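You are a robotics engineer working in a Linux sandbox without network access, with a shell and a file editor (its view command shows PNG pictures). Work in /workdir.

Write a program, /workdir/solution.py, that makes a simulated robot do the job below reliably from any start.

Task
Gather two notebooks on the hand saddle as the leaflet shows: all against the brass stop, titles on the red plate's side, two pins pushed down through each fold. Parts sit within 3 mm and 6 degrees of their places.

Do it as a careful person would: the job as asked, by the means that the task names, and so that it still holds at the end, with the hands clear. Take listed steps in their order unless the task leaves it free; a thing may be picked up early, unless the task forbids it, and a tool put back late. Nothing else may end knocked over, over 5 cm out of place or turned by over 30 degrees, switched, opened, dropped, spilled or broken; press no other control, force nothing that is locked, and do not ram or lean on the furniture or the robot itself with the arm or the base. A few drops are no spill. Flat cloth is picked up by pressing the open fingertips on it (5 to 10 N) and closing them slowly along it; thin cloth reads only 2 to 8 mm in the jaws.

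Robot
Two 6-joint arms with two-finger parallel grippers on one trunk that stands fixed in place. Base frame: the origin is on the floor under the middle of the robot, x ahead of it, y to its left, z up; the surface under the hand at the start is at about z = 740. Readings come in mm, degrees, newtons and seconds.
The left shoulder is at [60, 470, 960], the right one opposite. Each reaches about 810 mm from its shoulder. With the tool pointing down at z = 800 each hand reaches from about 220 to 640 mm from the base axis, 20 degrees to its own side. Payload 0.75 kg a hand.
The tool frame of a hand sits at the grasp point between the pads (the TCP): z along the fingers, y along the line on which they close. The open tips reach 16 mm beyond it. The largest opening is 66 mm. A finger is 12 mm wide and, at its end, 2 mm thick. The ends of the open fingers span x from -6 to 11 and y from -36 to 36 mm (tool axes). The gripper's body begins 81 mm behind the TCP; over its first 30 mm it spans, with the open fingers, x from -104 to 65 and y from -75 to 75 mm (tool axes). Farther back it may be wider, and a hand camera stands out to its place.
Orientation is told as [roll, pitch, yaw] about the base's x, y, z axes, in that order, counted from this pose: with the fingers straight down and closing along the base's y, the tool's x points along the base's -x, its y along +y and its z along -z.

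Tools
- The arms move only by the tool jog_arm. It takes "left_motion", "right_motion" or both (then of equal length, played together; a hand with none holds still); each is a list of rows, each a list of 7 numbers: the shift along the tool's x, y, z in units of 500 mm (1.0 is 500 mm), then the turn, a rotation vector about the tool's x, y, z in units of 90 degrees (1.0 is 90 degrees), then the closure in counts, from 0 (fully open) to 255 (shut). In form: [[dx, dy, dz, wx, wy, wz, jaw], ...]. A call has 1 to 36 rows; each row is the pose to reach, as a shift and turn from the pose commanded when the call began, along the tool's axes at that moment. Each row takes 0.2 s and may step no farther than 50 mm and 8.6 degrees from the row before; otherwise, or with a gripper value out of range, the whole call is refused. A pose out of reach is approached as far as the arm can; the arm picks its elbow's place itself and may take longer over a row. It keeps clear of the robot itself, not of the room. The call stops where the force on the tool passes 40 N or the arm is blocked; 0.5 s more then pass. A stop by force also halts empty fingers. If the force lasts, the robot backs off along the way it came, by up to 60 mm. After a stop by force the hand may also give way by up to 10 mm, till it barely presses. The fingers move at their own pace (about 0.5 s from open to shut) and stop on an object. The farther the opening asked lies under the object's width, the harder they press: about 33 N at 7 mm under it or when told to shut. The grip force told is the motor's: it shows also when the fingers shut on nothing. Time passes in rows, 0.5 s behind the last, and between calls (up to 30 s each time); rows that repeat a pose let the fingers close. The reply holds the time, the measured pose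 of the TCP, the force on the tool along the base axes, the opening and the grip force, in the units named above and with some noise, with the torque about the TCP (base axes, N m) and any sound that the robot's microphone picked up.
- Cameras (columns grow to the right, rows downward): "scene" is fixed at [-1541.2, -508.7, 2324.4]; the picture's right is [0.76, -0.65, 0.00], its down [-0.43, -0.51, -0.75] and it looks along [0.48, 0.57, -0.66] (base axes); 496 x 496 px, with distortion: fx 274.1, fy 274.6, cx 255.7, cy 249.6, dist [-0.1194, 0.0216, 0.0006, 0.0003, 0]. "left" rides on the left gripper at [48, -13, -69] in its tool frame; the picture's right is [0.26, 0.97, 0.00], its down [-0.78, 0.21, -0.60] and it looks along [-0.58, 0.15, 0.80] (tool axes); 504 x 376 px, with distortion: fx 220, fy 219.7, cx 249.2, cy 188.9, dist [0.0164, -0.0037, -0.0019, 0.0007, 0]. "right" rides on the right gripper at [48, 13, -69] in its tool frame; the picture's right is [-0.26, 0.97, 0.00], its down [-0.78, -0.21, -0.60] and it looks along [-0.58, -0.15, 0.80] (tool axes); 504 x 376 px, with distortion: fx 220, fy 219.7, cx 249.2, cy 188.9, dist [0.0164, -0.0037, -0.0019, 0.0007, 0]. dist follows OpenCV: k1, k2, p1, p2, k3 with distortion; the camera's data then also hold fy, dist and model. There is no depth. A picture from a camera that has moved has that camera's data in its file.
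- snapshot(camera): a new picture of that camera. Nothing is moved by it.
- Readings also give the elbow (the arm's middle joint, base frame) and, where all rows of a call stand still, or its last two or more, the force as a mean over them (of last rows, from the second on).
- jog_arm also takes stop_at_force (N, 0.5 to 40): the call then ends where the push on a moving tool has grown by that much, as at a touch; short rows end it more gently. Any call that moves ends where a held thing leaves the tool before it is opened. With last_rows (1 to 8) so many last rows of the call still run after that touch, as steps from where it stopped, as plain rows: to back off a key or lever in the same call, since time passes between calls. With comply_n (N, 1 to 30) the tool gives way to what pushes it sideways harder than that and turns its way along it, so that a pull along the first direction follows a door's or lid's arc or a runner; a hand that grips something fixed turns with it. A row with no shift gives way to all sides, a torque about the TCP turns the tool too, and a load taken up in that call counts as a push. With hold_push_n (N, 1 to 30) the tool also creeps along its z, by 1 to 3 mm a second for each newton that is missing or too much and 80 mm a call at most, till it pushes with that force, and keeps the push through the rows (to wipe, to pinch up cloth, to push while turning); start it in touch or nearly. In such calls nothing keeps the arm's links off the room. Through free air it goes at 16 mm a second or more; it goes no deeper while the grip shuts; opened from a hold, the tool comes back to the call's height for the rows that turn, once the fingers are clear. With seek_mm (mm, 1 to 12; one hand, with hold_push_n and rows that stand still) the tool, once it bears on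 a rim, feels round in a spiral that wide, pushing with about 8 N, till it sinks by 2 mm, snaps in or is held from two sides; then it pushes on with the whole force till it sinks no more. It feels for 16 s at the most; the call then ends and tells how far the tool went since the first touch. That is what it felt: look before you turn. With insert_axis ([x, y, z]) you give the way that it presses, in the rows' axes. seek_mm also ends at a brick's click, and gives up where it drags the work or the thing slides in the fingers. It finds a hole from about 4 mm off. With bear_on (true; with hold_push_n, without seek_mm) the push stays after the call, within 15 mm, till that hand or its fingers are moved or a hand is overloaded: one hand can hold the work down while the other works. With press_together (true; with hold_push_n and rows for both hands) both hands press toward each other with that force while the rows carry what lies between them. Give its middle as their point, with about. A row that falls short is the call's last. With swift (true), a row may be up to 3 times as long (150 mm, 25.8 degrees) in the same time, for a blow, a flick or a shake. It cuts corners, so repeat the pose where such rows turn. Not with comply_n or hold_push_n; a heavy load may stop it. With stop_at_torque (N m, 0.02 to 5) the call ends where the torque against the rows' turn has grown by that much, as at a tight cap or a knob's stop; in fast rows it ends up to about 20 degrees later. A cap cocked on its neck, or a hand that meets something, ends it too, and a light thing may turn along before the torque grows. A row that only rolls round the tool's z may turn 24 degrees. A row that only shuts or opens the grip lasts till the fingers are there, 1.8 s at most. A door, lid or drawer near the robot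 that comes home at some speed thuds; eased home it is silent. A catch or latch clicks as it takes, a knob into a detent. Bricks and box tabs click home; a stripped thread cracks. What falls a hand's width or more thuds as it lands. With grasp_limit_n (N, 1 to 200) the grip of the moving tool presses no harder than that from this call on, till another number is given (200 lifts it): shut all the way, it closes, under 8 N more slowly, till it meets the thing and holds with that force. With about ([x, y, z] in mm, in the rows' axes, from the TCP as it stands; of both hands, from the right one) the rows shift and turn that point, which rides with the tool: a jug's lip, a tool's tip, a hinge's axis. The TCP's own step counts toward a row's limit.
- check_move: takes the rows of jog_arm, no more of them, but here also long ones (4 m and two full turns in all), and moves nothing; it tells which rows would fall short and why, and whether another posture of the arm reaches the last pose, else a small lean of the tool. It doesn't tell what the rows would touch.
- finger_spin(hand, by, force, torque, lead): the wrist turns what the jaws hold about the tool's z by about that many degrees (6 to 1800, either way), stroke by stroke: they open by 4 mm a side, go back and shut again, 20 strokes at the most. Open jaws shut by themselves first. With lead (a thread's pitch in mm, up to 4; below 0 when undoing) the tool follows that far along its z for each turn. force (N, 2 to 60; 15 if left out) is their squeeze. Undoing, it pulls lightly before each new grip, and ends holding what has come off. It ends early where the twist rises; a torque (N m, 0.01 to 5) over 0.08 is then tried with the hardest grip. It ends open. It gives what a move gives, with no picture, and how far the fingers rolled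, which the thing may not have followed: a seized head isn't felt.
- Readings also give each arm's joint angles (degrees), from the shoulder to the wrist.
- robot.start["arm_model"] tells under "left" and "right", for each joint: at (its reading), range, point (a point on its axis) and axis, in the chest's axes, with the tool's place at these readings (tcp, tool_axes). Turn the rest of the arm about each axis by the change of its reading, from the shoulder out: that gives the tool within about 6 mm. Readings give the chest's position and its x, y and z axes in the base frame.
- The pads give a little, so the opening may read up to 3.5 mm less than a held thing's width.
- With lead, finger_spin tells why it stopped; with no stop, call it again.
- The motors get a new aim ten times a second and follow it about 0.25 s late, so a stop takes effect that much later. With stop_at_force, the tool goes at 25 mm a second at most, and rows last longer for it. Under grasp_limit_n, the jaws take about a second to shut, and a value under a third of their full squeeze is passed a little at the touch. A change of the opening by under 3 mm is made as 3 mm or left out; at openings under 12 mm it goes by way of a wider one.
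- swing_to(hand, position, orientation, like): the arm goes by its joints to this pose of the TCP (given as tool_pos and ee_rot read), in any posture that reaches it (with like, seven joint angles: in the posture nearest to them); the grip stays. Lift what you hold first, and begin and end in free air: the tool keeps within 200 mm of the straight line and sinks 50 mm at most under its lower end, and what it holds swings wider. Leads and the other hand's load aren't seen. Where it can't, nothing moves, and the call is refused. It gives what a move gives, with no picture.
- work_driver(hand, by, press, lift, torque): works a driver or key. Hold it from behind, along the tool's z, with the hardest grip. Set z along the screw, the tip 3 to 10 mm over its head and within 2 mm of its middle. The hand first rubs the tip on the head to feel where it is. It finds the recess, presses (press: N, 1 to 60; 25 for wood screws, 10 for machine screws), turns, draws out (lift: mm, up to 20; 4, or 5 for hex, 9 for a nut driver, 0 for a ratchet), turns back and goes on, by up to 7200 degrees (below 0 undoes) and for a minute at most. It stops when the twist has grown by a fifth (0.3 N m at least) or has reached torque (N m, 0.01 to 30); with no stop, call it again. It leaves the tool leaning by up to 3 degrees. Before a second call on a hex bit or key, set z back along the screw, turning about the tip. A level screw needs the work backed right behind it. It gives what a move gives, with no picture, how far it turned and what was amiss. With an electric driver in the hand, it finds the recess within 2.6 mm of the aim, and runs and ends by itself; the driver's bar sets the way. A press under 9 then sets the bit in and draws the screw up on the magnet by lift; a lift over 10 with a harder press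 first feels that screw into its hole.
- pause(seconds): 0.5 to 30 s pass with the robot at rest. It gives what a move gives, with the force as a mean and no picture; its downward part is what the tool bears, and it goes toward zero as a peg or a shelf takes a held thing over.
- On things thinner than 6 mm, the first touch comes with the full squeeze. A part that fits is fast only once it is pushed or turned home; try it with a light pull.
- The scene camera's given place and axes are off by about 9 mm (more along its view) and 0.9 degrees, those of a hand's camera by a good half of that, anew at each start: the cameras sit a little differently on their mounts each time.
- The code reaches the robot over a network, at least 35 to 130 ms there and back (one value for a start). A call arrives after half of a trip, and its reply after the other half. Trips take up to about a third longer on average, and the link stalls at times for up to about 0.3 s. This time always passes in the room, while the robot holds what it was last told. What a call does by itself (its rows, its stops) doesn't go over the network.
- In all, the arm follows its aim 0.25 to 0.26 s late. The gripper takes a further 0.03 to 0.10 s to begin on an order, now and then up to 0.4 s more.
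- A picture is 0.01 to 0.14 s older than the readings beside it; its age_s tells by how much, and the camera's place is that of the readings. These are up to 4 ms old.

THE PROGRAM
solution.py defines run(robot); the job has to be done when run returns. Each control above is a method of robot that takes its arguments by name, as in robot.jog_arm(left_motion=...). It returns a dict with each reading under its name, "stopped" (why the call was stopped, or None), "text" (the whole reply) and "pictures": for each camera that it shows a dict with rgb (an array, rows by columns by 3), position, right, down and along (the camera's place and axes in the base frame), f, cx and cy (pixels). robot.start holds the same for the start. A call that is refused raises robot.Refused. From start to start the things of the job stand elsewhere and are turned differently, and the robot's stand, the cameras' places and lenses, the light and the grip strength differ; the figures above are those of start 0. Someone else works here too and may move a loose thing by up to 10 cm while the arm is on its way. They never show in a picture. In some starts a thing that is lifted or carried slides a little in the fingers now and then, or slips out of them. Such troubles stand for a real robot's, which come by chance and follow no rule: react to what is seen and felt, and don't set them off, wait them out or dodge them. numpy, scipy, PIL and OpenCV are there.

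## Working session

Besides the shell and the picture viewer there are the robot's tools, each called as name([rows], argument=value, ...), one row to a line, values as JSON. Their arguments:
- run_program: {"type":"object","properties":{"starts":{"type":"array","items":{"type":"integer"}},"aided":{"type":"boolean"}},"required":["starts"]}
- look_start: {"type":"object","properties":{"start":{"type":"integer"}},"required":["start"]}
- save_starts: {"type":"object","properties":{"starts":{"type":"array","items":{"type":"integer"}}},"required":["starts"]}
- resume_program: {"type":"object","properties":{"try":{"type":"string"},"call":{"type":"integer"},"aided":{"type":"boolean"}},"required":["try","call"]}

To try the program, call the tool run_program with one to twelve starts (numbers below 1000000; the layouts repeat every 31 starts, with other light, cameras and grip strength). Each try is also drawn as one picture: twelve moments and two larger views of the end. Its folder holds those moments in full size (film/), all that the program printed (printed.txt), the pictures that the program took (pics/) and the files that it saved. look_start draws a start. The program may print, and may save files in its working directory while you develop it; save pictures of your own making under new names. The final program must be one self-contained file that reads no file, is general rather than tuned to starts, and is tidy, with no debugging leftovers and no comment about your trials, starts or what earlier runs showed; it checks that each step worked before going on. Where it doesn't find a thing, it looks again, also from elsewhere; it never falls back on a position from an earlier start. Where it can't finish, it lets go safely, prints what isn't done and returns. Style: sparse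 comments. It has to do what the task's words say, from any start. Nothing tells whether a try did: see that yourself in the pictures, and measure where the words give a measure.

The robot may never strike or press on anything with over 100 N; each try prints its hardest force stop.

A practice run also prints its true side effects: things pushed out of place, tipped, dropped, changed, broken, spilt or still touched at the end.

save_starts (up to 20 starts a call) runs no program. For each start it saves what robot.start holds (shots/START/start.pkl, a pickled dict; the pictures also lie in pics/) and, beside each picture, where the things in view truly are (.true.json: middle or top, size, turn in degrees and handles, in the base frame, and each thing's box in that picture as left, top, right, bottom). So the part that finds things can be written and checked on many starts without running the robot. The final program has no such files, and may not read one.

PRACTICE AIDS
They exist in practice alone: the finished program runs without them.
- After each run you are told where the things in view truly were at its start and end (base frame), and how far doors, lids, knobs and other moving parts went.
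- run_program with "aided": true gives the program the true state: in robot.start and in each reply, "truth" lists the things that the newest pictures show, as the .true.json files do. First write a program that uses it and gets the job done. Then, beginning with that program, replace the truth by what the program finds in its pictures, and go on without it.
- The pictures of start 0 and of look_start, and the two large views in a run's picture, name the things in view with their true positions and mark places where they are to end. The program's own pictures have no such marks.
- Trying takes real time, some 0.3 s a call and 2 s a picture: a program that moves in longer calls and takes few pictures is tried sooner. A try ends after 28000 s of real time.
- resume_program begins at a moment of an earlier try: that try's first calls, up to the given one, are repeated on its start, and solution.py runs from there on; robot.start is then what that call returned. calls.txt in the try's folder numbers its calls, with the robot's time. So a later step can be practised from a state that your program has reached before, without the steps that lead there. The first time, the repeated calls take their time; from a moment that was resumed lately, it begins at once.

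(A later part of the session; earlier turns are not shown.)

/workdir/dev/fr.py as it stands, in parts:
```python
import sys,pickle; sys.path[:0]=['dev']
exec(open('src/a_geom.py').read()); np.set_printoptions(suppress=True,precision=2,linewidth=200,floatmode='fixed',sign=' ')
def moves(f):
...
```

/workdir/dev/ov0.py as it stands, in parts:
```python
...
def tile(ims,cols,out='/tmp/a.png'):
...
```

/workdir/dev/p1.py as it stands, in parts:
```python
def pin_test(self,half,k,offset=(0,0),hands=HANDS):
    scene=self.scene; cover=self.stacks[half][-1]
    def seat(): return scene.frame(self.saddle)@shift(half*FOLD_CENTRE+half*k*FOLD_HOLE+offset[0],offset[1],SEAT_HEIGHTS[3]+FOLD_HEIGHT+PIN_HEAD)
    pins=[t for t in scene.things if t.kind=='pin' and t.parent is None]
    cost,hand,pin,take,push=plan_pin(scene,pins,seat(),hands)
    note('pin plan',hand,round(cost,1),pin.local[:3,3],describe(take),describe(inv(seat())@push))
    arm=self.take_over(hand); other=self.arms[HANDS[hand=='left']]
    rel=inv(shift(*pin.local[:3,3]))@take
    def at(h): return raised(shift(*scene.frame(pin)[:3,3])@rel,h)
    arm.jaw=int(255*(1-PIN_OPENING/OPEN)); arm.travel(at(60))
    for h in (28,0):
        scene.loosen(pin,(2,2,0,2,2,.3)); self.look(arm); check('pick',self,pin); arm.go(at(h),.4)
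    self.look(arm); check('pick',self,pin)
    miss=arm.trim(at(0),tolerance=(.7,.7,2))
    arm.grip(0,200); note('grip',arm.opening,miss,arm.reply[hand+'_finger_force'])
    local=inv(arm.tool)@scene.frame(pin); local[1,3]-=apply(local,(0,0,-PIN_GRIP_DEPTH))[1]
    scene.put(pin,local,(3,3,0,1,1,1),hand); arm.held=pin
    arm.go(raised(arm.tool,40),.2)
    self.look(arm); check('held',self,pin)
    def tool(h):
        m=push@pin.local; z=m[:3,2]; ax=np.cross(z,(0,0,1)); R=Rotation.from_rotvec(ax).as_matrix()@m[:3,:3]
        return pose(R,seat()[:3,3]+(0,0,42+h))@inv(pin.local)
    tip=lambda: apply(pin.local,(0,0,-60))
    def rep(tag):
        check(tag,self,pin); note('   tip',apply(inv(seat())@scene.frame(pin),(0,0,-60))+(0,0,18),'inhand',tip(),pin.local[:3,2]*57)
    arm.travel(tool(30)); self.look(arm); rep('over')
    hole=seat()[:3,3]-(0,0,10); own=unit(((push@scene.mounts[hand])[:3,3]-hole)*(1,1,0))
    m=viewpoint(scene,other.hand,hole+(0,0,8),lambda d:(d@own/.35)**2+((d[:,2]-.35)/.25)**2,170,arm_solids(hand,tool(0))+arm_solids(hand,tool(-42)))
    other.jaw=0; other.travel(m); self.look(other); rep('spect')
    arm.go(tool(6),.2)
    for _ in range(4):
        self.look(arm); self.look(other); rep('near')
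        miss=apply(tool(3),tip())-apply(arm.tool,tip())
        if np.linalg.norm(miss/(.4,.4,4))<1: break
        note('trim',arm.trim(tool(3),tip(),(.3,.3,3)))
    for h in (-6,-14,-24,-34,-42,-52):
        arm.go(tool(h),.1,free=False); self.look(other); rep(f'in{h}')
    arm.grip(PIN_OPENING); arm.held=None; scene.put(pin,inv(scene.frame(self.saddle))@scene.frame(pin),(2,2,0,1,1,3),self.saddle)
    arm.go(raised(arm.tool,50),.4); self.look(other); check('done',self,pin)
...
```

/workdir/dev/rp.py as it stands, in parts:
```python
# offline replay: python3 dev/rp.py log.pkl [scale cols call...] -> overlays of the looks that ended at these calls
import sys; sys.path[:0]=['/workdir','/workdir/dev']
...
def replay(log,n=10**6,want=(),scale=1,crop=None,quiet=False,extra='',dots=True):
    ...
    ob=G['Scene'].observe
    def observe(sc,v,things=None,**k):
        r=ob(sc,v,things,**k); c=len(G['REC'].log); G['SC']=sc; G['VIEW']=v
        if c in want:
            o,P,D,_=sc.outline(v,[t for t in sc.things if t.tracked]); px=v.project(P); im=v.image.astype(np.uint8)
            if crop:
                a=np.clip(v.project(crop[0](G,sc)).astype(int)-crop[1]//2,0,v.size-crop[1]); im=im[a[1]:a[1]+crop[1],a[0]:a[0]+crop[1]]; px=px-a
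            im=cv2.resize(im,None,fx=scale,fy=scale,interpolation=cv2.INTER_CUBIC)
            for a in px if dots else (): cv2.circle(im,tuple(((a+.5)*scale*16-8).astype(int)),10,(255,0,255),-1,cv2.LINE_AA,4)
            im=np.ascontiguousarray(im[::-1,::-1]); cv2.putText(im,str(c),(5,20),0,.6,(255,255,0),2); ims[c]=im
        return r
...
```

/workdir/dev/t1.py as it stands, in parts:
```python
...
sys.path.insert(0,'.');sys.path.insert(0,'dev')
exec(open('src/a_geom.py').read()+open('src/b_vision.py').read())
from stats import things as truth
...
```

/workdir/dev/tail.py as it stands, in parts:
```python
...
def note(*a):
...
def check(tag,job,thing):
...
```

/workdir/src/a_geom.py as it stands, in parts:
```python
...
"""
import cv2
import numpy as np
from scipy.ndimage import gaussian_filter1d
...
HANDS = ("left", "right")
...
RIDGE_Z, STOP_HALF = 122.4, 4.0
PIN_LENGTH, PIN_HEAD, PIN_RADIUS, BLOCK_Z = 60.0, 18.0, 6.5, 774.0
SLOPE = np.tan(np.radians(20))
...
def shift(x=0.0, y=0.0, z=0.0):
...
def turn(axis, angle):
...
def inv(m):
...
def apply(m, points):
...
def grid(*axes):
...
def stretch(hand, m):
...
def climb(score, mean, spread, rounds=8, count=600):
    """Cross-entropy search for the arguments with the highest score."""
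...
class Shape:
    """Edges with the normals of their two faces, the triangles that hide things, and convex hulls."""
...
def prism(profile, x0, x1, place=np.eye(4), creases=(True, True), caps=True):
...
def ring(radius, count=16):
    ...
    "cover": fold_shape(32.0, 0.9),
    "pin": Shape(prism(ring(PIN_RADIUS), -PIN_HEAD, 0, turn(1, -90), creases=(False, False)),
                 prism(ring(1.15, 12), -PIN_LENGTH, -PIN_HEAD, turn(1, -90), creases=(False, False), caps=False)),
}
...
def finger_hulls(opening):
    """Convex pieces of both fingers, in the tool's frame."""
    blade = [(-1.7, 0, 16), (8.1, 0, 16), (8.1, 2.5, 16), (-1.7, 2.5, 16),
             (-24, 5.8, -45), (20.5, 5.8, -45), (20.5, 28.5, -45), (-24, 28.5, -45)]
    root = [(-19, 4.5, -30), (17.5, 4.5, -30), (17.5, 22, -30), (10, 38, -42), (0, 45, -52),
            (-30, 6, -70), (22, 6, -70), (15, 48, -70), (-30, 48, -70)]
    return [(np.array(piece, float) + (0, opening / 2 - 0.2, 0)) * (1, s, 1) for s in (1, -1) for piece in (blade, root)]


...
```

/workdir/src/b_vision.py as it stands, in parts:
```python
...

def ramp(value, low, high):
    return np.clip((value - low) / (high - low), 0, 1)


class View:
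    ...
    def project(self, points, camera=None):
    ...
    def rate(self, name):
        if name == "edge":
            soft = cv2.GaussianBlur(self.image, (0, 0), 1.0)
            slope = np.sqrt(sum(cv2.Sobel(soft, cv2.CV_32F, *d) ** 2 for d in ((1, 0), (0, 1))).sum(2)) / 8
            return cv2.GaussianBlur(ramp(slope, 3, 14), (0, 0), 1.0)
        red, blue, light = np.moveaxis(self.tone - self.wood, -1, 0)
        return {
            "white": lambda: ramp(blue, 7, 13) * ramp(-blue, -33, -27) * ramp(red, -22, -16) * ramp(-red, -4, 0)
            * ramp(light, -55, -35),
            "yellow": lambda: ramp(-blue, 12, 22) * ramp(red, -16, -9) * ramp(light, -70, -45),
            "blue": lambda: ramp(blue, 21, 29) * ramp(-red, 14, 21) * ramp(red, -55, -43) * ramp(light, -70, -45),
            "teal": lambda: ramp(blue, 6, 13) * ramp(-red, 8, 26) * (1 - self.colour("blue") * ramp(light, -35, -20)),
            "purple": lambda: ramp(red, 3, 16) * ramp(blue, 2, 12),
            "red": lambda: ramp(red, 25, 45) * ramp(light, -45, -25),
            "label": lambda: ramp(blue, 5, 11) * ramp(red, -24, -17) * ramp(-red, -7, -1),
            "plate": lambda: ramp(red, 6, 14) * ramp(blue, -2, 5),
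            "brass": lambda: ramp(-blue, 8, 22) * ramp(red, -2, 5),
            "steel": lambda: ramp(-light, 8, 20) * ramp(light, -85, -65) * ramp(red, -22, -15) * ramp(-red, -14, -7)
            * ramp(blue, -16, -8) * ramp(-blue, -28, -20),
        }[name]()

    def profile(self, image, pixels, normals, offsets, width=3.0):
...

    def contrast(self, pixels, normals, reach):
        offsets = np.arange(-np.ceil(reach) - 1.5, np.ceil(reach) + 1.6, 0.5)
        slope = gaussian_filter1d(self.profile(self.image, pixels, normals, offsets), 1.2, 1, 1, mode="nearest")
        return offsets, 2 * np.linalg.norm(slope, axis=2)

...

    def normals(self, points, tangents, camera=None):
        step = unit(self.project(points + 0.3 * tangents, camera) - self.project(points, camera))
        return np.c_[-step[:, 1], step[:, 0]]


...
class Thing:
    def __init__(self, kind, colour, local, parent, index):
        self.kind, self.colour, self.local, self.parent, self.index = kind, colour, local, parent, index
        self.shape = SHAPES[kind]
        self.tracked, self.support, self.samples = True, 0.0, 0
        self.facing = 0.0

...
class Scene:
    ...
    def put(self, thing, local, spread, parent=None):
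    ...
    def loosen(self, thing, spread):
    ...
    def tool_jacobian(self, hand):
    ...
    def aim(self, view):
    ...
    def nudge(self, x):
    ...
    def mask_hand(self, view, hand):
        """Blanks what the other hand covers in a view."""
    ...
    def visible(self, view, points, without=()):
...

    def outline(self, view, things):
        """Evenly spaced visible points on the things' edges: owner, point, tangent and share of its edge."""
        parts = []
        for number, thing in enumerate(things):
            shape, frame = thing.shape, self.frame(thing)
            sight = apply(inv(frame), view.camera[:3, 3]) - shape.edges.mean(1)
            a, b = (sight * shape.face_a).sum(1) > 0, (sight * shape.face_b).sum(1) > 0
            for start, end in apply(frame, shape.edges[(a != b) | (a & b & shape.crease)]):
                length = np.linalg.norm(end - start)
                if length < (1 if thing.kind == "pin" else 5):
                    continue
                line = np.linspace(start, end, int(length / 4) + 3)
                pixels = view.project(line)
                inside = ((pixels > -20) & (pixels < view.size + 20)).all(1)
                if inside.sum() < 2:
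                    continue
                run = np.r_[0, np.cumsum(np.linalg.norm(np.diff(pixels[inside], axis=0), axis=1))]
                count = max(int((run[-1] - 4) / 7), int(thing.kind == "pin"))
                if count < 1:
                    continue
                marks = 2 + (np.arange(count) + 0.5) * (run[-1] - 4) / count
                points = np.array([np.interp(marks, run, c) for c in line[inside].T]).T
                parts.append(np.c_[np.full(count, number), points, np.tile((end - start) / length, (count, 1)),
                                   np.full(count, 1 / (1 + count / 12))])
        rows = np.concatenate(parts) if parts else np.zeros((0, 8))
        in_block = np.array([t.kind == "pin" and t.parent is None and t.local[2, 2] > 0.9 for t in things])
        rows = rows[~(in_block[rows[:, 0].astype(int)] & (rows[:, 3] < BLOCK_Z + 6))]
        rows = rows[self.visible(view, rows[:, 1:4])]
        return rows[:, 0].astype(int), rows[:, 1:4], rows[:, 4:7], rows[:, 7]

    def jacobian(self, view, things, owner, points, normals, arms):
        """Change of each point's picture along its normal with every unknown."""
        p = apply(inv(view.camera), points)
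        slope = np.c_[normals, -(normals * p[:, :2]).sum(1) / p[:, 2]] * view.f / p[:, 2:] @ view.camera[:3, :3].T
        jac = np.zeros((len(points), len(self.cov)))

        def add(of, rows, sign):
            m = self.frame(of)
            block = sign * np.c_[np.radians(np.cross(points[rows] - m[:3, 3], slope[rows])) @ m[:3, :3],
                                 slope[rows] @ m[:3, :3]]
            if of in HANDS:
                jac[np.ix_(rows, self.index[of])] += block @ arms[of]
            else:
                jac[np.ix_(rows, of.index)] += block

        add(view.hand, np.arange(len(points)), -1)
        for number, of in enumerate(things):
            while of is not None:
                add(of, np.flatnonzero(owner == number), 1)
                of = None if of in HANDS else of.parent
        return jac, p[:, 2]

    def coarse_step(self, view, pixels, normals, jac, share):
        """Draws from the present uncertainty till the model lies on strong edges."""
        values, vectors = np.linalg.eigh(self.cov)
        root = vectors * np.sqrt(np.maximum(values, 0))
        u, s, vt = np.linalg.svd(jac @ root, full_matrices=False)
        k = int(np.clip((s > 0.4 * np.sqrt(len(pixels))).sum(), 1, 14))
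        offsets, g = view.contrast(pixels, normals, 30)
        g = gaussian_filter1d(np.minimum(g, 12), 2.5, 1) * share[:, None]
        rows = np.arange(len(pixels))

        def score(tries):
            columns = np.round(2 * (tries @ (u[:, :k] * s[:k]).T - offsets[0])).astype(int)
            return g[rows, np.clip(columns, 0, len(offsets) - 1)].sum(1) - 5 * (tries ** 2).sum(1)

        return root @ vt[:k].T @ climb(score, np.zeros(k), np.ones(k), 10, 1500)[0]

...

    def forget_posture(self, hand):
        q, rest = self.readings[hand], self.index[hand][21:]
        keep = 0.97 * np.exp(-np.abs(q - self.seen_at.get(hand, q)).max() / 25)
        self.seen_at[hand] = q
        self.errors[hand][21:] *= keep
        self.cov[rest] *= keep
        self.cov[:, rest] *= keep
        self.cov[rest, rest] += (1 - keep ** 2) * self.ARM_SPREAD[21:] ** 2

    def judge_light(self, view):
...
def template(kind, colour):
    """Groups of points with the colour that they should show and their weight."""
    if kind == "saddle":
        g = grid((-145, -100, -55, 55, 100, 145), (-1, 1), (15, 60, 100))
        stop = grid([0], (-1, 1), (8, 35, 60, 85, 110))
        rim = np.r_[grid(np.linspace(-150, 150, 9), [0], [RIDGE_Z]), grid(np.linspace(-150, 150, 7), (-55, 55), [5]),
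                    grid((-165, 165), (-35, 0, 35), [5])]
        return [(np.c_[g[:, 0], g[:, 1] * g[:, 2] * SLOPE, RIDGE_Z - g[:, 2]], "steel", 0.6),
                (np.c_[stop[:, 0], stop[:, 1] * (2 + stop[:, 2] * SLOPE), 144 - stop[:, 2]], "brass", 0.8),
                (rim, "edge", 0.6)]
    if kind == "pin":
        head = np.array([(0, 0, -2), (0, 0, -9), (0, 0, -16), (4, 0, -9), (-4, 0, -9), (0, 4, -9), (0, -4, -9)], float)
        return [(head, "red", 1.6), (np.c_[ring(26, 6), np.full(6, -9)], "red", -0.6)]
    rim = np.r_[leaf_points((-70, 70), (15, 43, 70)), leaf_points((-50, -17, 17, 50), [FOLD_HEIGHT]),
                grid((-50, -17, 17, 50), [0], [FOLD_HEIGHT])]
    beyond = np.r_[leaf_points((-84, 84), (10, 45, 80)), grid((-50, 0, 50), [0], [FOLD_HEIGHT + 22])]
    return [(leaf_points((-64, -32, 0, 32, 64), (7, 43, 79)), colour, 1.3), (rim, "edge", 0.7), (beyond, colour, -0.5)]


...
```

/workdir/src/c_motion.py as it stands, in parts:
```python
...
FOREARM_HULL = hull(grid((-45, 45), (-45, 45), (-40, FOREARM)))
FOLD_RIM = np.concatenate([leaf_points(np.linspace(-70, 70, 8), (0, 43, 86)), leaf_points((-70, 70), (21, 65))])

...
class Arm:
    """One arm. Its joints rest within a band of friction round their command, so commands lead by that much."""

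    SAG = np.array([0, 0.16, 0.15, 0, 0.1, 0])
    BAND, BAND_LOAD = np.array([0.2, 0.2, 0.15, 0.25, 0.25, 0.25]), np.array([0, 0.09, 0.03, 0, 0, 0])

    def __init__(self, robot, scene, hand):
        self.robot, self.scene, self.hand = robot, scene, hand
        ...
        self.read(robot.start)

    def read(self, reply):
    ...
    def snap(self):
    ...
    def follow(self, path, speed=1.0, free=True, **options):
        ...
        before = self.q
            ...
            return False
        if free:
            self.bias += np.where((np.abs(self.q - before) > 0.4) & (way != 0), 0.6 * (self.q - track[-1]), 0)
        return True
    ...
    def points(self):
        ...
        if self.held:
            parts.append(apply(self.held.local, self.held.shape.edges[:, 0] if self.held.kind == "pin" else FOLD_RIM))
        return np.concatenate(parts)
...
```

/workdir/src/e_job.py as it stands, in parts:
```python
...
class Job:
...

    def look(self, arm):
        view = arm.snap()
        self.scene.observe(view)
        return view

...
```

```bash
cd /workdir && python3 - <<'E'
s=open('src/a_geom.py').read()
s=s.replace('''Shape(prism(ring(PIN_RADIUS), -PIN_HEAD, 0, turn(1, -90), creases=(False, False)),
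                 prism(ring(1.15, 12), -PIN_LENGTH, -PIN_HEAD, turn(1, -90), creases=(False, False), caps=False)),''','''Shape(prism(ring(6.4), -PIN_HEAD + 0.15, -0.15, turn(1, -90), creases=(False, False))),''')
s=s.replace("PIN_LENGTH, PIN_HEAD, PIN_RADIUS, BLOCK_Z = 60.0, 18.0, 6.5, 774.0","PIN_LENGTH, PIN_HEAD, SHAFT_RADIUS, BLOCK_Z = 60.0, 16.0, 1.2, 774.0")
s=s.replace("(-30, 6, -70), (22, 6, -70), (15, 48, -70), (-30, 48, -70)]","(-30, 6, -70), (22, 6, -70), (20, 52, -70), (-30, 52, -70)]")
open('src/a_geom.py','w').write(s)
s=open('src/b_vision.py').read()
s=s.replace('''            "purple": lambda: ramp(red, 3, 16) * ramp(blue, 2, 12),
            "red": lambda: ramp(red, 25, 45) * ramp(light, -45, -25),''','''            "purple": lambda: ramp(red, 3, 16) * ramp(blue, 2, 12) * (1 - self.colour("red")),
            "red": lambda: ramp(red, 30, 55) * ramp(red - blue, 25, 45),''')
i=s.index('    def contrast(self');j=s.index('    def normals(self')
s=s[:i]+'''    def contrast(self, pixels, normals, reach, marks=None):
        """Edge strength along each normal, and how well the colours on both sides suit the mark."""
        offsets = np.arange(-np.ceil(reach) - 6, np.ceil(reach) + 6.1, 0.5)
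        slope = 2 * gaussian_filter1d(self.profile(self.image, pixels, normals, offsets), 1.2, 1, 1, mode="nearest")
        g = np.linalg.norm(slope, axis=2)
        gate = np.ones_like(g)
        if marks is None:
            return offsets, g, gate
        for k in np.flatnonzero(marks.shaft):
            half = int(np.clip(round(2 * SHAFT_RADIUS * self.f / np.linalg.norm(marks.points[k] - self.camera[:3, 3])), 3, 8))
            g[k] = 1.5 * np.sqrt(np.maximum(-(np.roll(slope[k], half, 0) * np.roll(slope[k], -half, 0)).sum(1), 0))
        for colour, floor in GATED.items():
            rows = (marks.colour == colour) & ~marks.shaft
            if rows.any():
                shown = self.profile(self.colour(colour), pixels[rows], normals[rows], offsets)
                gate[rows] = floor + (1 - floor) * ramp(np.abs(np.roll(shown, 5, 1) - np.roll(shown, -5, 1)), 0.1, 0.6)
        return offsets, g, gate

    def find_edges(self, pixels, normals, reach, marks=None):
        """Offset (px) along each normal to the likeliest edge, and a weight for it."""
        reach = np.broadcast_to(reach, len(pixels))[:, None]
        offsets, g, gate = self.contrast(pixels, normals, reach.max(), marks)
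        mid, near = g[:, 1:-1], offsets[1:-1]
        peaks = (mid > g[:, :-2]) & (mid >= g[:, 2:]) & (mid > 3) & (np.abs(near) <= reach + 0.5)
        merit = peaks * np.minimum(mid, 25) * gate[:, 1:-1] * np.exp(-0.5 * (near / (0.6 * reach)) ** 2)
        i, k = merit.argmax(1) + 1, np.arange(len(pixels))
        a, b, c = g[k, i - 1], g[k, i], g[k, i + 1]
        found = merit.max(1) > 0
        offset = offsets[i] + 0.25 * (a - c) / np.minimum(a - 2 * b + c, -1e-6)
        return np.where(found, offset, 0), found * np.minimum(b / 12, 1) * gate[k, i]

'''+s[j:]
s=s.replace('''def ramp(''','''GATED = {"red": 0.1, "white": 0.45, "yellow": 0.45, "blue": 0.45, "teal": 0.55, "purple": 0.45}
Marks = namedtuple("Marks", "owner points tangents share shaft colour")


def ramp(''')
i=s.index('    def outline(self');j=s.index('    def jacobian(self')
s=s[:i]+'''    def outline(self, view, things):
        """Evenly spaced visible marks on the things' edges and along the pins' shafts."""
        parts = [np.zeros((0, 9))]
        for number, thing in enumerate(things):
            shape, frame, pin = thing.shape, self.frame(thing), thing.kind == "pin"
            sight = apply(inv(frame), view.camera[:3, 3]) - shape.edges.mean(1)
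            a, b = (sight * shape.face_a).sum(1) > 0, (sight * shape.face_b).sum(1) > 0
            edges = [(edge, False) for edge in shape.edges[(a != b) | (a & b & shape.crease)]]
            if pin:
                standing_in_block = thing.parent is None and frame[2, 2] > 0.9
                edges.append(([(0, 0, -PIN_HEAD - 1), (0, 0, -34 if standing_in_block else 3 - PIN_LENGTH)], True))
            for edge, shaft in edges:
                start, end = apply(frame, edge)
                length = np.linalg.norm(end - start)
                if length < (1 if pin else 5):
                    continue
                line = np.linspace(start, end, int(length / 4) + 3)
                pixels = view.project(line)
                inside = ((pixels > -20) & (pixels < view.size + 20)).all(1)
                if inside.sum() < 2:
                    continue
                run = np.r_[0, np.cumsum(np.linalg.norm(np.diff(pixels[inside], axis=0), axis=1))]
                count = max(int((run[-1] - 4) / (4 if pin else 7)), int(pin))
                if count < 1:
                    continue
                spots = 2 + (np.arange(count) + 0.5) * (run[-1] - 4) / count
                points = np.array([np.interp(spots, run, c) for c in line[inside].T]).T
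                parts.append(np.c_[points, np.tile(np.r_[(end - start) / length, number, 1 / (1 + count / 12), shaft], (count, 1))])
        rows = np.concatenate(parts)
        rows = rows[self.visible(view, rows[:, :3])]
        owner = rows[:, 6].astype(int)
        return Marks(owner, rows[:, :3], rows[:, 3:6], rows[:, 7], rows[:, 8] > 0, np.array([t.colour for t in things])[owner])

'''+s[j:]
i=s.index('    def coarse_step(self');j=s.index('    def forget_posture')
s=s[:i]+'''    def coarse_step(self, view, pixels, normals, jac, marks):
        """Draws from the present uncertainty till the model lies on strong edges."""
        values, vectors = np.linalg.eigh(self.cov)
        root = vectors * np.sqrt(np.maximum(values, 0))
        u, s, vt = np.linalg.svd(jac @ root, full_matrices=False)
        k = int(np.clip((s > 0.4 * np.sqrt(len(pixels))).sum(), 1, 14))
        offsets, g, gate = view.contrast(pixels, normals, 30, marks)
        g = gaussian_filter1d(np.minimum(g, 12) * gate, 2.2, 1) * marks.share[:, None]
        rows = np.arange(len(pixels))

        def score(tries):
            columns = np.round(2 * (tries @ (u[:, :k] * s[:k]).T - offsets[0])).astype(int)
            return g[rows, np.clip(columns, 0, len(offsets) - 1)].sum(1) - 4 * (tries ** 2).sum(1)

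        return root @ vt[:k].T @ climb(score, np.zeros(k), np.ones(k), 10, 1500)[0]

    def observe(self, view, focus=None):
        """Corrects the unknowns from a picture: first by the things at rest, then by the one in focus."""
        self.mask_hand(view, HANDS[view.hand == "left"])
        self.judge_light(view)
        for hand in HANDS:
            self.forget_posture(hand)
        self.fit(view, [t for t in self.things if t.tracked and t is not focus])
        if focus:
            self.fit(view, [focus])

    def fit(self, view, things):
        arms = {hand: self.tool_jacobian(hand) for hand in HANDS}
        x, cov = np.zeros(len(self.cov)), self.cov
        for thing in things:
            thing.support, thing.samples = 0.0, 0
        for limit in (None, 7, 4, 2.5, 2):
            self.aim(view)
            marks = self.outline(view, things)
            if len(marks.points) < 6:
                break
            pixels, normals = view.project(marks.points), view.normals(marks.points, marks.tangents)
            jac, depth = self.jacobian(view, things, marks.owner, marks.points, normals, arms)
            doubt = np.sqrt(((jac @ self.cov) * jac).sum(1))
            if limit is None:
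                if np.percentile(doubt, 90) > 1.8:
                    x = self.coarse_step(view, pixels, normals, jac, marks)
                    self.nudge(x)
                continue
            reach = np.clip(3 * doubt, 2, limit)
            offset, weight = view.find_edges(pixels, normals, reach, marks)
            noise = 0.3 ** 2 + (0.2 * view.f / depth) ** 2
            wanted, new = offset + jac @ x, x
            for k in range(6):
                miss = wanted - jac @ new
                w = weight * marks.share / noise / (1 + miss ** 2 / np.maximum(noise * 1.5, (reach / (2 + k)) ** 2)) ** 2
                gain = np.eye(len(x)) + self.cov @ (jac.T @ (jac * w[:, None]))
                new = np.linalg.solve(gain, self.cov @ (jac.T @ (w * wanted)))
            cov = np.linalg.solve(gain, self.cov)
            self.nudge(new - x)
            x = new
            good = (weight > 0.2) & (np.abs(wanted - jac @ x) < 0.4 + 1.2 * np.sqrt(noise))
            for number, thing in enumerate(things):
                own = marks.owner == number
                thing.samples, thing.support = own.sum(), good[own].sum() / max(own.sum(), 1)
                thing.shaft_seen = good[own & marks.shaft].sum()
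        self.cov = (cov + cov.T) / 2
        self.aim(view)

'''+s[j:]
s=s.replace("self.tracked, self.support, self.samples = True, 0.0, 0\n        self.facing = 0.0","self.tracked, self.facing = kind != \"pin\", 0.0\n        self.support, self.samples, self.shaft_seen = 0.0, 0, 0")
s=s.replace("(0, 0, -2), (0, 0, -9), (0, 0, -16), (4, 0, -9), (-4, 0, -9), (0, 4, -9), (0, -4, -9)","(0, 0, -2), (0, 0, -8), (0, 0, -14), (4, 0, -8), (-4, 0, -8), (0, 4, -8), (0, -4, -8)").replace('np.c_[ring(26, 6), np.full(6, -9)]','np.c_[ring(24, 6), np.full(6, -8)]')
open('src/b_vision.py','w').write(s)
s=open('src/a_geom.py').read()
s=s.replace("import cv2\n","from collections import namedtuple\n\nimport cv2\n",1)
open('src/a_geom.py','w').write(s)
s=open('src/e_job.py').read()
s=s.replace('''    def look(self, arm):
        view = arm.snap()
        self.scene.observe(view)
''','''    def look(self, arm, focus=None):
        view = arm.snap()
        self.scene.observe(view, focus or arm.held)
''')
s=s.replace('''            self.look(arm)
            check("pick"''','''            self.look(arm, fold)
            check("pick"''').replace('''        self.look(arm)
        check("left"''','''        self.look(arm, fold)
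        check("left"''').replace('''        self.look(arm)
        check("set"''','''        self.look(arm, fold)
        check("set"''')
open('src/e_job.py','w').write(s)
s=open('src/c_motion.py').read()
s=s.replace('self.held.shape.edges[:, 0] if self.held.kind == "pin" else FOLD_RIM','PIN_AXIS if self.held.kind == "pin" else FOLD_RIM')
s=s.replace("FOLD_RIM =","PIN_AXIS = grid([0], [0], np.linspace(-PIN_LENGTH, 0, 5))\nFOLD_RIM =")
s=s.replace('''        if free:
            self.bias += np.where((np.abs(self.q - before) > 0.4) & (way != 0), 0.6 * (self.q - track[-1]), 0)''','''        if free and stretch(self.hand, path[-1]) < 590:
            self.bias += np.where((np.abs(self.q - before) > 1) & (way != 0), 0.25 * (self.q - track[-1]), 0)''')
s=s.replace("np.array([0.2, 0.2, 0.15, 0.25, 0.25, 0.25])","np.array([0.19, 0.1, 0.18, 0.18, 0.3, 0.18])").replace("[0, 0.09, 0.03, 0, 0, 0]","[0, 0.11, 0.035, 0, 0, 0]").replace("[0, 0.16, 0.15, 0, 0.1, 0]","[0, 0.16, 0.14, 0, 0.3, 0]")
open('src/c_motion.py','w').write(s)
s=open('dev/rp.py').read()
s=s.replace("things=None,**k","focus=None").replace("ob(sc,v,things,**k)","ob(sc,v,focus)").replace("o,P,D,_=sc.outline(v,[t for t in sc.things if t.tracked])","P=sc.outline(v,[t for t in sc.things if t.tracked or t is focus]).points").replace("im=v.image.astype(np.uint8)","im=(v.image+(1-v.clear[...,None])*(0,0,40)).clip(0,255).astype(np.uint8)")
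open('dev/rp.py','w').write(s)
s=open('dev/p1.py').read()
s=s.replace("self.look(arm); check('pick'","self.look(arm,pin); check('pick'").replace("self.look(other)","self.look(other,pin)").replace("42+h","44+h").replace("(0,0,18)","(0,0,16)")
s=s.replace("    arm.jaw=int(255*(1-PIN","    scene.put(pin,shift(*pin.local[:2,3],812),(3,3,0,3,3,.7))\n    arm.jaw=int(255*(1-PIN").replace("scene.loosen(pin,(2,2,0,2,2,.3))","scene.loosen(pin,(1,1,0,1,1,.1))")
s=s.replace("rep('near')","rep('near')").replace("check(tag,self,pin); note(","check(tag,self,pin); scene.loosen(pin,(1,1,0,.2,.2,.2)); note(pin.shaft_seen,")
open('dev/p1.py','w').write(s)
E
cat > /tmp/t.py <<'E'
import sys; sys.path[:0]=['dev']
from rp import *
G,ims=replay('runs/013_start0/log.pkl',260,[209,215,219,222,246,254],1,extra=open('dev/p1.py').read())
tile(ims,3)
E
OMP_NUM_THREADS=1 python3 /tmp/t.py | grep -E "left [a-z]* sup|red|tip|Error|line" | cut -c1-150 | head -36
```

```text
[42] left white sup1.00/66 S0.88/213 est[74.1  0.1 84.2] rpy[-0.1  0.0 -0.0] true[74.0 -0.3 84.0] y0 t0
[65] left white sup1.00/61 S0.82/180 est[-74.1  -0.1  83.9] rpy[-0.1 -0.0  0.0] true[-74.0   0.3  84.0] y0 t0
[90] left yellow sup0.98/64 S0.77/158 est[-74.4  -0.0  88.6] rpy[-0.1  0.2 -0.1] true[-74.0   0.3  88.0] y0 t0
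[114] left yellow sup0.98/60 S0.86/174 est[72.8  0.0 88.9] rpy[-0.1  0.0 -0.0] true[74.0 -0.3 88.0] y0 t0
[135] left blue sup0.94/67 S0.89/169 est[74.0  0.1 92.6] rpy[-0.1  0.2 -0.0] true[74.0 -0.3 92.0] y0 t0
[158] left blue sup1.00/57 S0.72/149 est[-73.5  -0.1  92.6] rpy[-0.0 -0.2 -0.1] true[-74.0   0.3  92.0] y0 t0
[179] left teal sup0.75/55 S0.83/150 est[-73.7   0.1  95.7] rpy[-0.0  0.1  0.0] true[-74.0   0.3  96.0] y0 t0
[201] left purple sup0.91/68 S0.96/134 est[74.2  0.2 95.7] rpy[-0.1  0.1  0.0] true[75.0 -0.3 96.0] y0 t0
[205] pick red sup1.00/16 S0.73/131 est[ -23.8 -186.5   29.4] rpy[ 2.1 -1.8 89.5] true[ -24.3 -186.6   30.0] y0 t3
[207] pick red sup1.00/24 S0.70/115 est[ -24.0 -186.6   29.7] rpy[ 2.6 -1.8 89.5] true[ -24.3 -186.6   30.0] y0 t3
[209] pick red sup1.00/33 S0.80/82 est[ -23.8 -186.5   29.8] rpy[ 2.1 -2.2 89.5] true[ -24.3 -186.6   30.0] y0 t3
[215] held red sup0.06/36 S0.68/124 est[ -11.8 -207.8   70.0] rpy[ 1.9 -1.4 89.1] true[  24.7 -186.5   70.0] y0 t2 F[ 1.1 -1.6 -4.7] o11.5
[217] over red sup0.00/37 S0.87/92 est[-66.5 -31.6 201.6] rpy[  3.3   2.6 -69.4] true[-40.0   1.7 199.0] y21 t5 F[0.1 0.4 2.8] o11.5
[217] 0    tip [-28.6 -33.5  32.7] inhand [60.7  0.9 47.9] [-20.3  -1.6 -53.2]
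[219] spect red sup0.11/28 S0.75/121 est[-66.8 -31.2 199.3] rpy[  2.4   1.1 -69.5] true[-40.0   1.7 198.0] y21 t5 F[0.1 0.4 2.8] o11.5
[219] 3    tip [-28.7 -32.1  30.4] inhand [58.9  1.7 48.7] [-18.6  -2.4 -53.8]
[222] near red sup0.04/24 S0.74/122 est[-67.3 -35.8 174.2] rpy[  5.6   3.7 -70.5] true[-40.1  -4.3 170.0] y20 t9 F[-9.2  8.9 -2.7] o11.5
[222] 1    tip [-30.4 -38.6   5.4] inhand [59.3  1.4 48.7] [-19.1  -2.2 -53.7]
[228] near red sup0.12/24 S0.76/122 est[-69.9 -40.4 176.8] rpy[  7.1   5.9 -69.5] true[-43.1  -7.2 171.0] y20 t10 F[-9.2  8.9 -2.7] o11.5
[228] 3    tip [-33.3 -44.6   8.2] inhand [60.6  0.4 48.0] [-20.2  -1.2 -53.3]
[234] near red sup0.04/24 S0.77/122 est[-70.7 -39.7 175.1] rpy[  6.3   6.2 -69.5] true[-45.1  -7.2 168.0] y20 t10 F[-7.1  6.0 -2.9] o11.5
[234] 1    tip [-33.7 -43.9   6.5] inhand [59.9 -0.6 48.4] [-19.5  -0.3 -53.6]
[240] near red sup0.08/26 S0.75/122 est[-65.8 -35.8 187.1] rpy[  4.3   4.4 -70.2] true[-39.1  -3.3 183.0] y20 t8 F[ 2.8 -3.6  1.2] o11.5
[240] 2    tip [-28.2 -38.7  18.3] inhand [59.5 -0.3 48.5] [-19.2  -0.6 -53.7]
[246] in-6 red sup0.04/23 S0.75/122 est[-64.6 -35.5 165.7] rpy[  5.2   5.3 -69.9] true[-37.0  -2.4 162.0] y20 t9 F[-9.8  7.3 -1.9] o11.5
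[246] 1    tip [-27.2 -39.0  -3.0] inhand [59.6 -0.4 48.7] [-19.3  -0.5 -53.6]
[248] in-14 red sup0.04/23 S0.75/121 est[-64.4 -35.6 158.5] rpy[  5.6   5.9 -69.8] true[-37.0  -2.4 154.0] y20 t9 F[ 3.1 -2.8  2.5] o11.5
[248] 1    tip [-27.1 -39.5 -10.2] inhand [60.0 -0.7 48.6] [-19.6  -0.2 -53.5]
[250] in-24 red sup0.05/20 S0.77/121 est[-66.0 -39.5 145.1] rpy[  7.3   6.7 -69.8] true[-39.1  -6.3 139.0] y20 t11 F[ 5.7 -4.8  2.3] o11.5
[250] 1    tip [-29.4 -44.1 -23.5] inhand [59.9 -0.7 48.6] [-19.6  -0.3 -53.5]
[252] in-34 red sup0.10/21 S0.77/121 est[-62.0 -38.0 143.0] rpy[  7.0   6.6 -70.3] true[-35.1  -6.4 137.0] y20 t14 F[-5.6  4.0  2.5] o11.5
[252] 2    tip [-25.3 -42.5 -25.6] inhand [59.9 -0.6 48.6] [-19.6  -0.3 -53.5]
[254] in-42 red sup0.11/18 S0.75/121 est[-62.2 -41.0 132.4] rpy[  7.6   6.8 -70.3] true[-35.2  -9.4 126.0] y20 t15 F[-7.4  5.7  0.4] o11.5
[254] 2    tip [-25.8 -45.6 -36.1] inhand [59.6 -0.3 48.7] [-19.4  -0.5 -53.6]
[256] in-52 red sup0.06/18 S0.78/121 est[-60.5 -39.5 132.2] rpy[  7.4   6.7 -70.4] true[-34.2  -8.4 127.0] y20 t17 F[ 0.5 -3.4 12.7] o11.5
[256] 1    tip [-23.9 -44.0 -36.3] inhand [59.7 -0.5 48.7] [-19.4  -0.4 -53.6]
```

View /tmp/a.png

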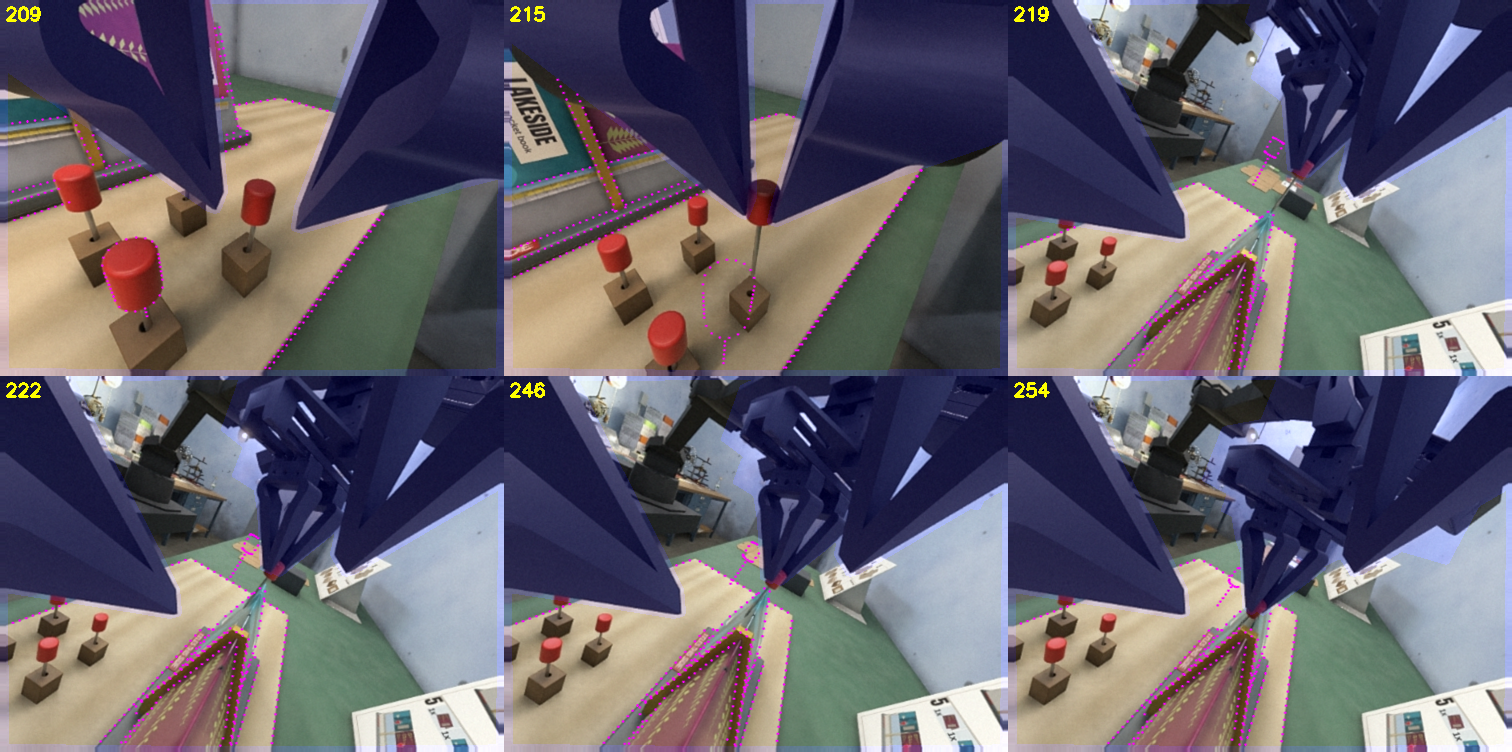

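```bash
cd /workdir; ls; ls src dev runs; wc -l src/*.py dev/*.py
```

```text
dev
pics
runs
shots
solution.py
src
start0
stats.py
dev:
ba0.py
ba1.py
base.py
boxcal.py
build.py
col.py
col2.py
e1.py
e2.py
e3.py
e4.py
e5.py
fing.py
fing2.py
fit0.py
fr.py
k1.py
mont.py
ov0.py
p1.py
rp.py
show.py
t1.py
t2.py
tail.py

runs:
002_start1
004_start0
005_start1
006_start1
007_start0
007_start1
008_start0
009_start12
009_start13
009_start14
009_start18
009_start26
009_start3
009_start4
009_start5
010_start0
011_start0
012_start0
013_start0
014_start0

src:
a_geom.py
b_vision.py
c_motion.py
d_plan.py
e_job.py
   276 src/a_geom.py
   538 src/b_vision.py
   228 src/c_motion.py
   154 src/d_plan.py
   191 src/e_job.py
    36 dev/ba0.py
    36 dev/ba1.py
    48 dev/base.py
    32 dev/boxcal.py
    11 dev/build.py
    15 dev/col.py
    44 dev/col2.py
    18 dev/e1.py
    19 dev/e2.py
    26 dev/e3.py
    22 dev/e4.py
    19 dev/e5.py
    20 dev/fing.py
    48 dev/fing2.py
   112 dev/fit0.py
    25 dev/fr.py
    37 dev/k1.py
    12 dev/mont.py
    13 dev/ov0.py
    46 dev/p1.py
    23 dev/rp.py
     7 dev/show.py
    45 dev/t1.py
    25 dev/t2.py
    85 dev/tail.py
  2211 total
```

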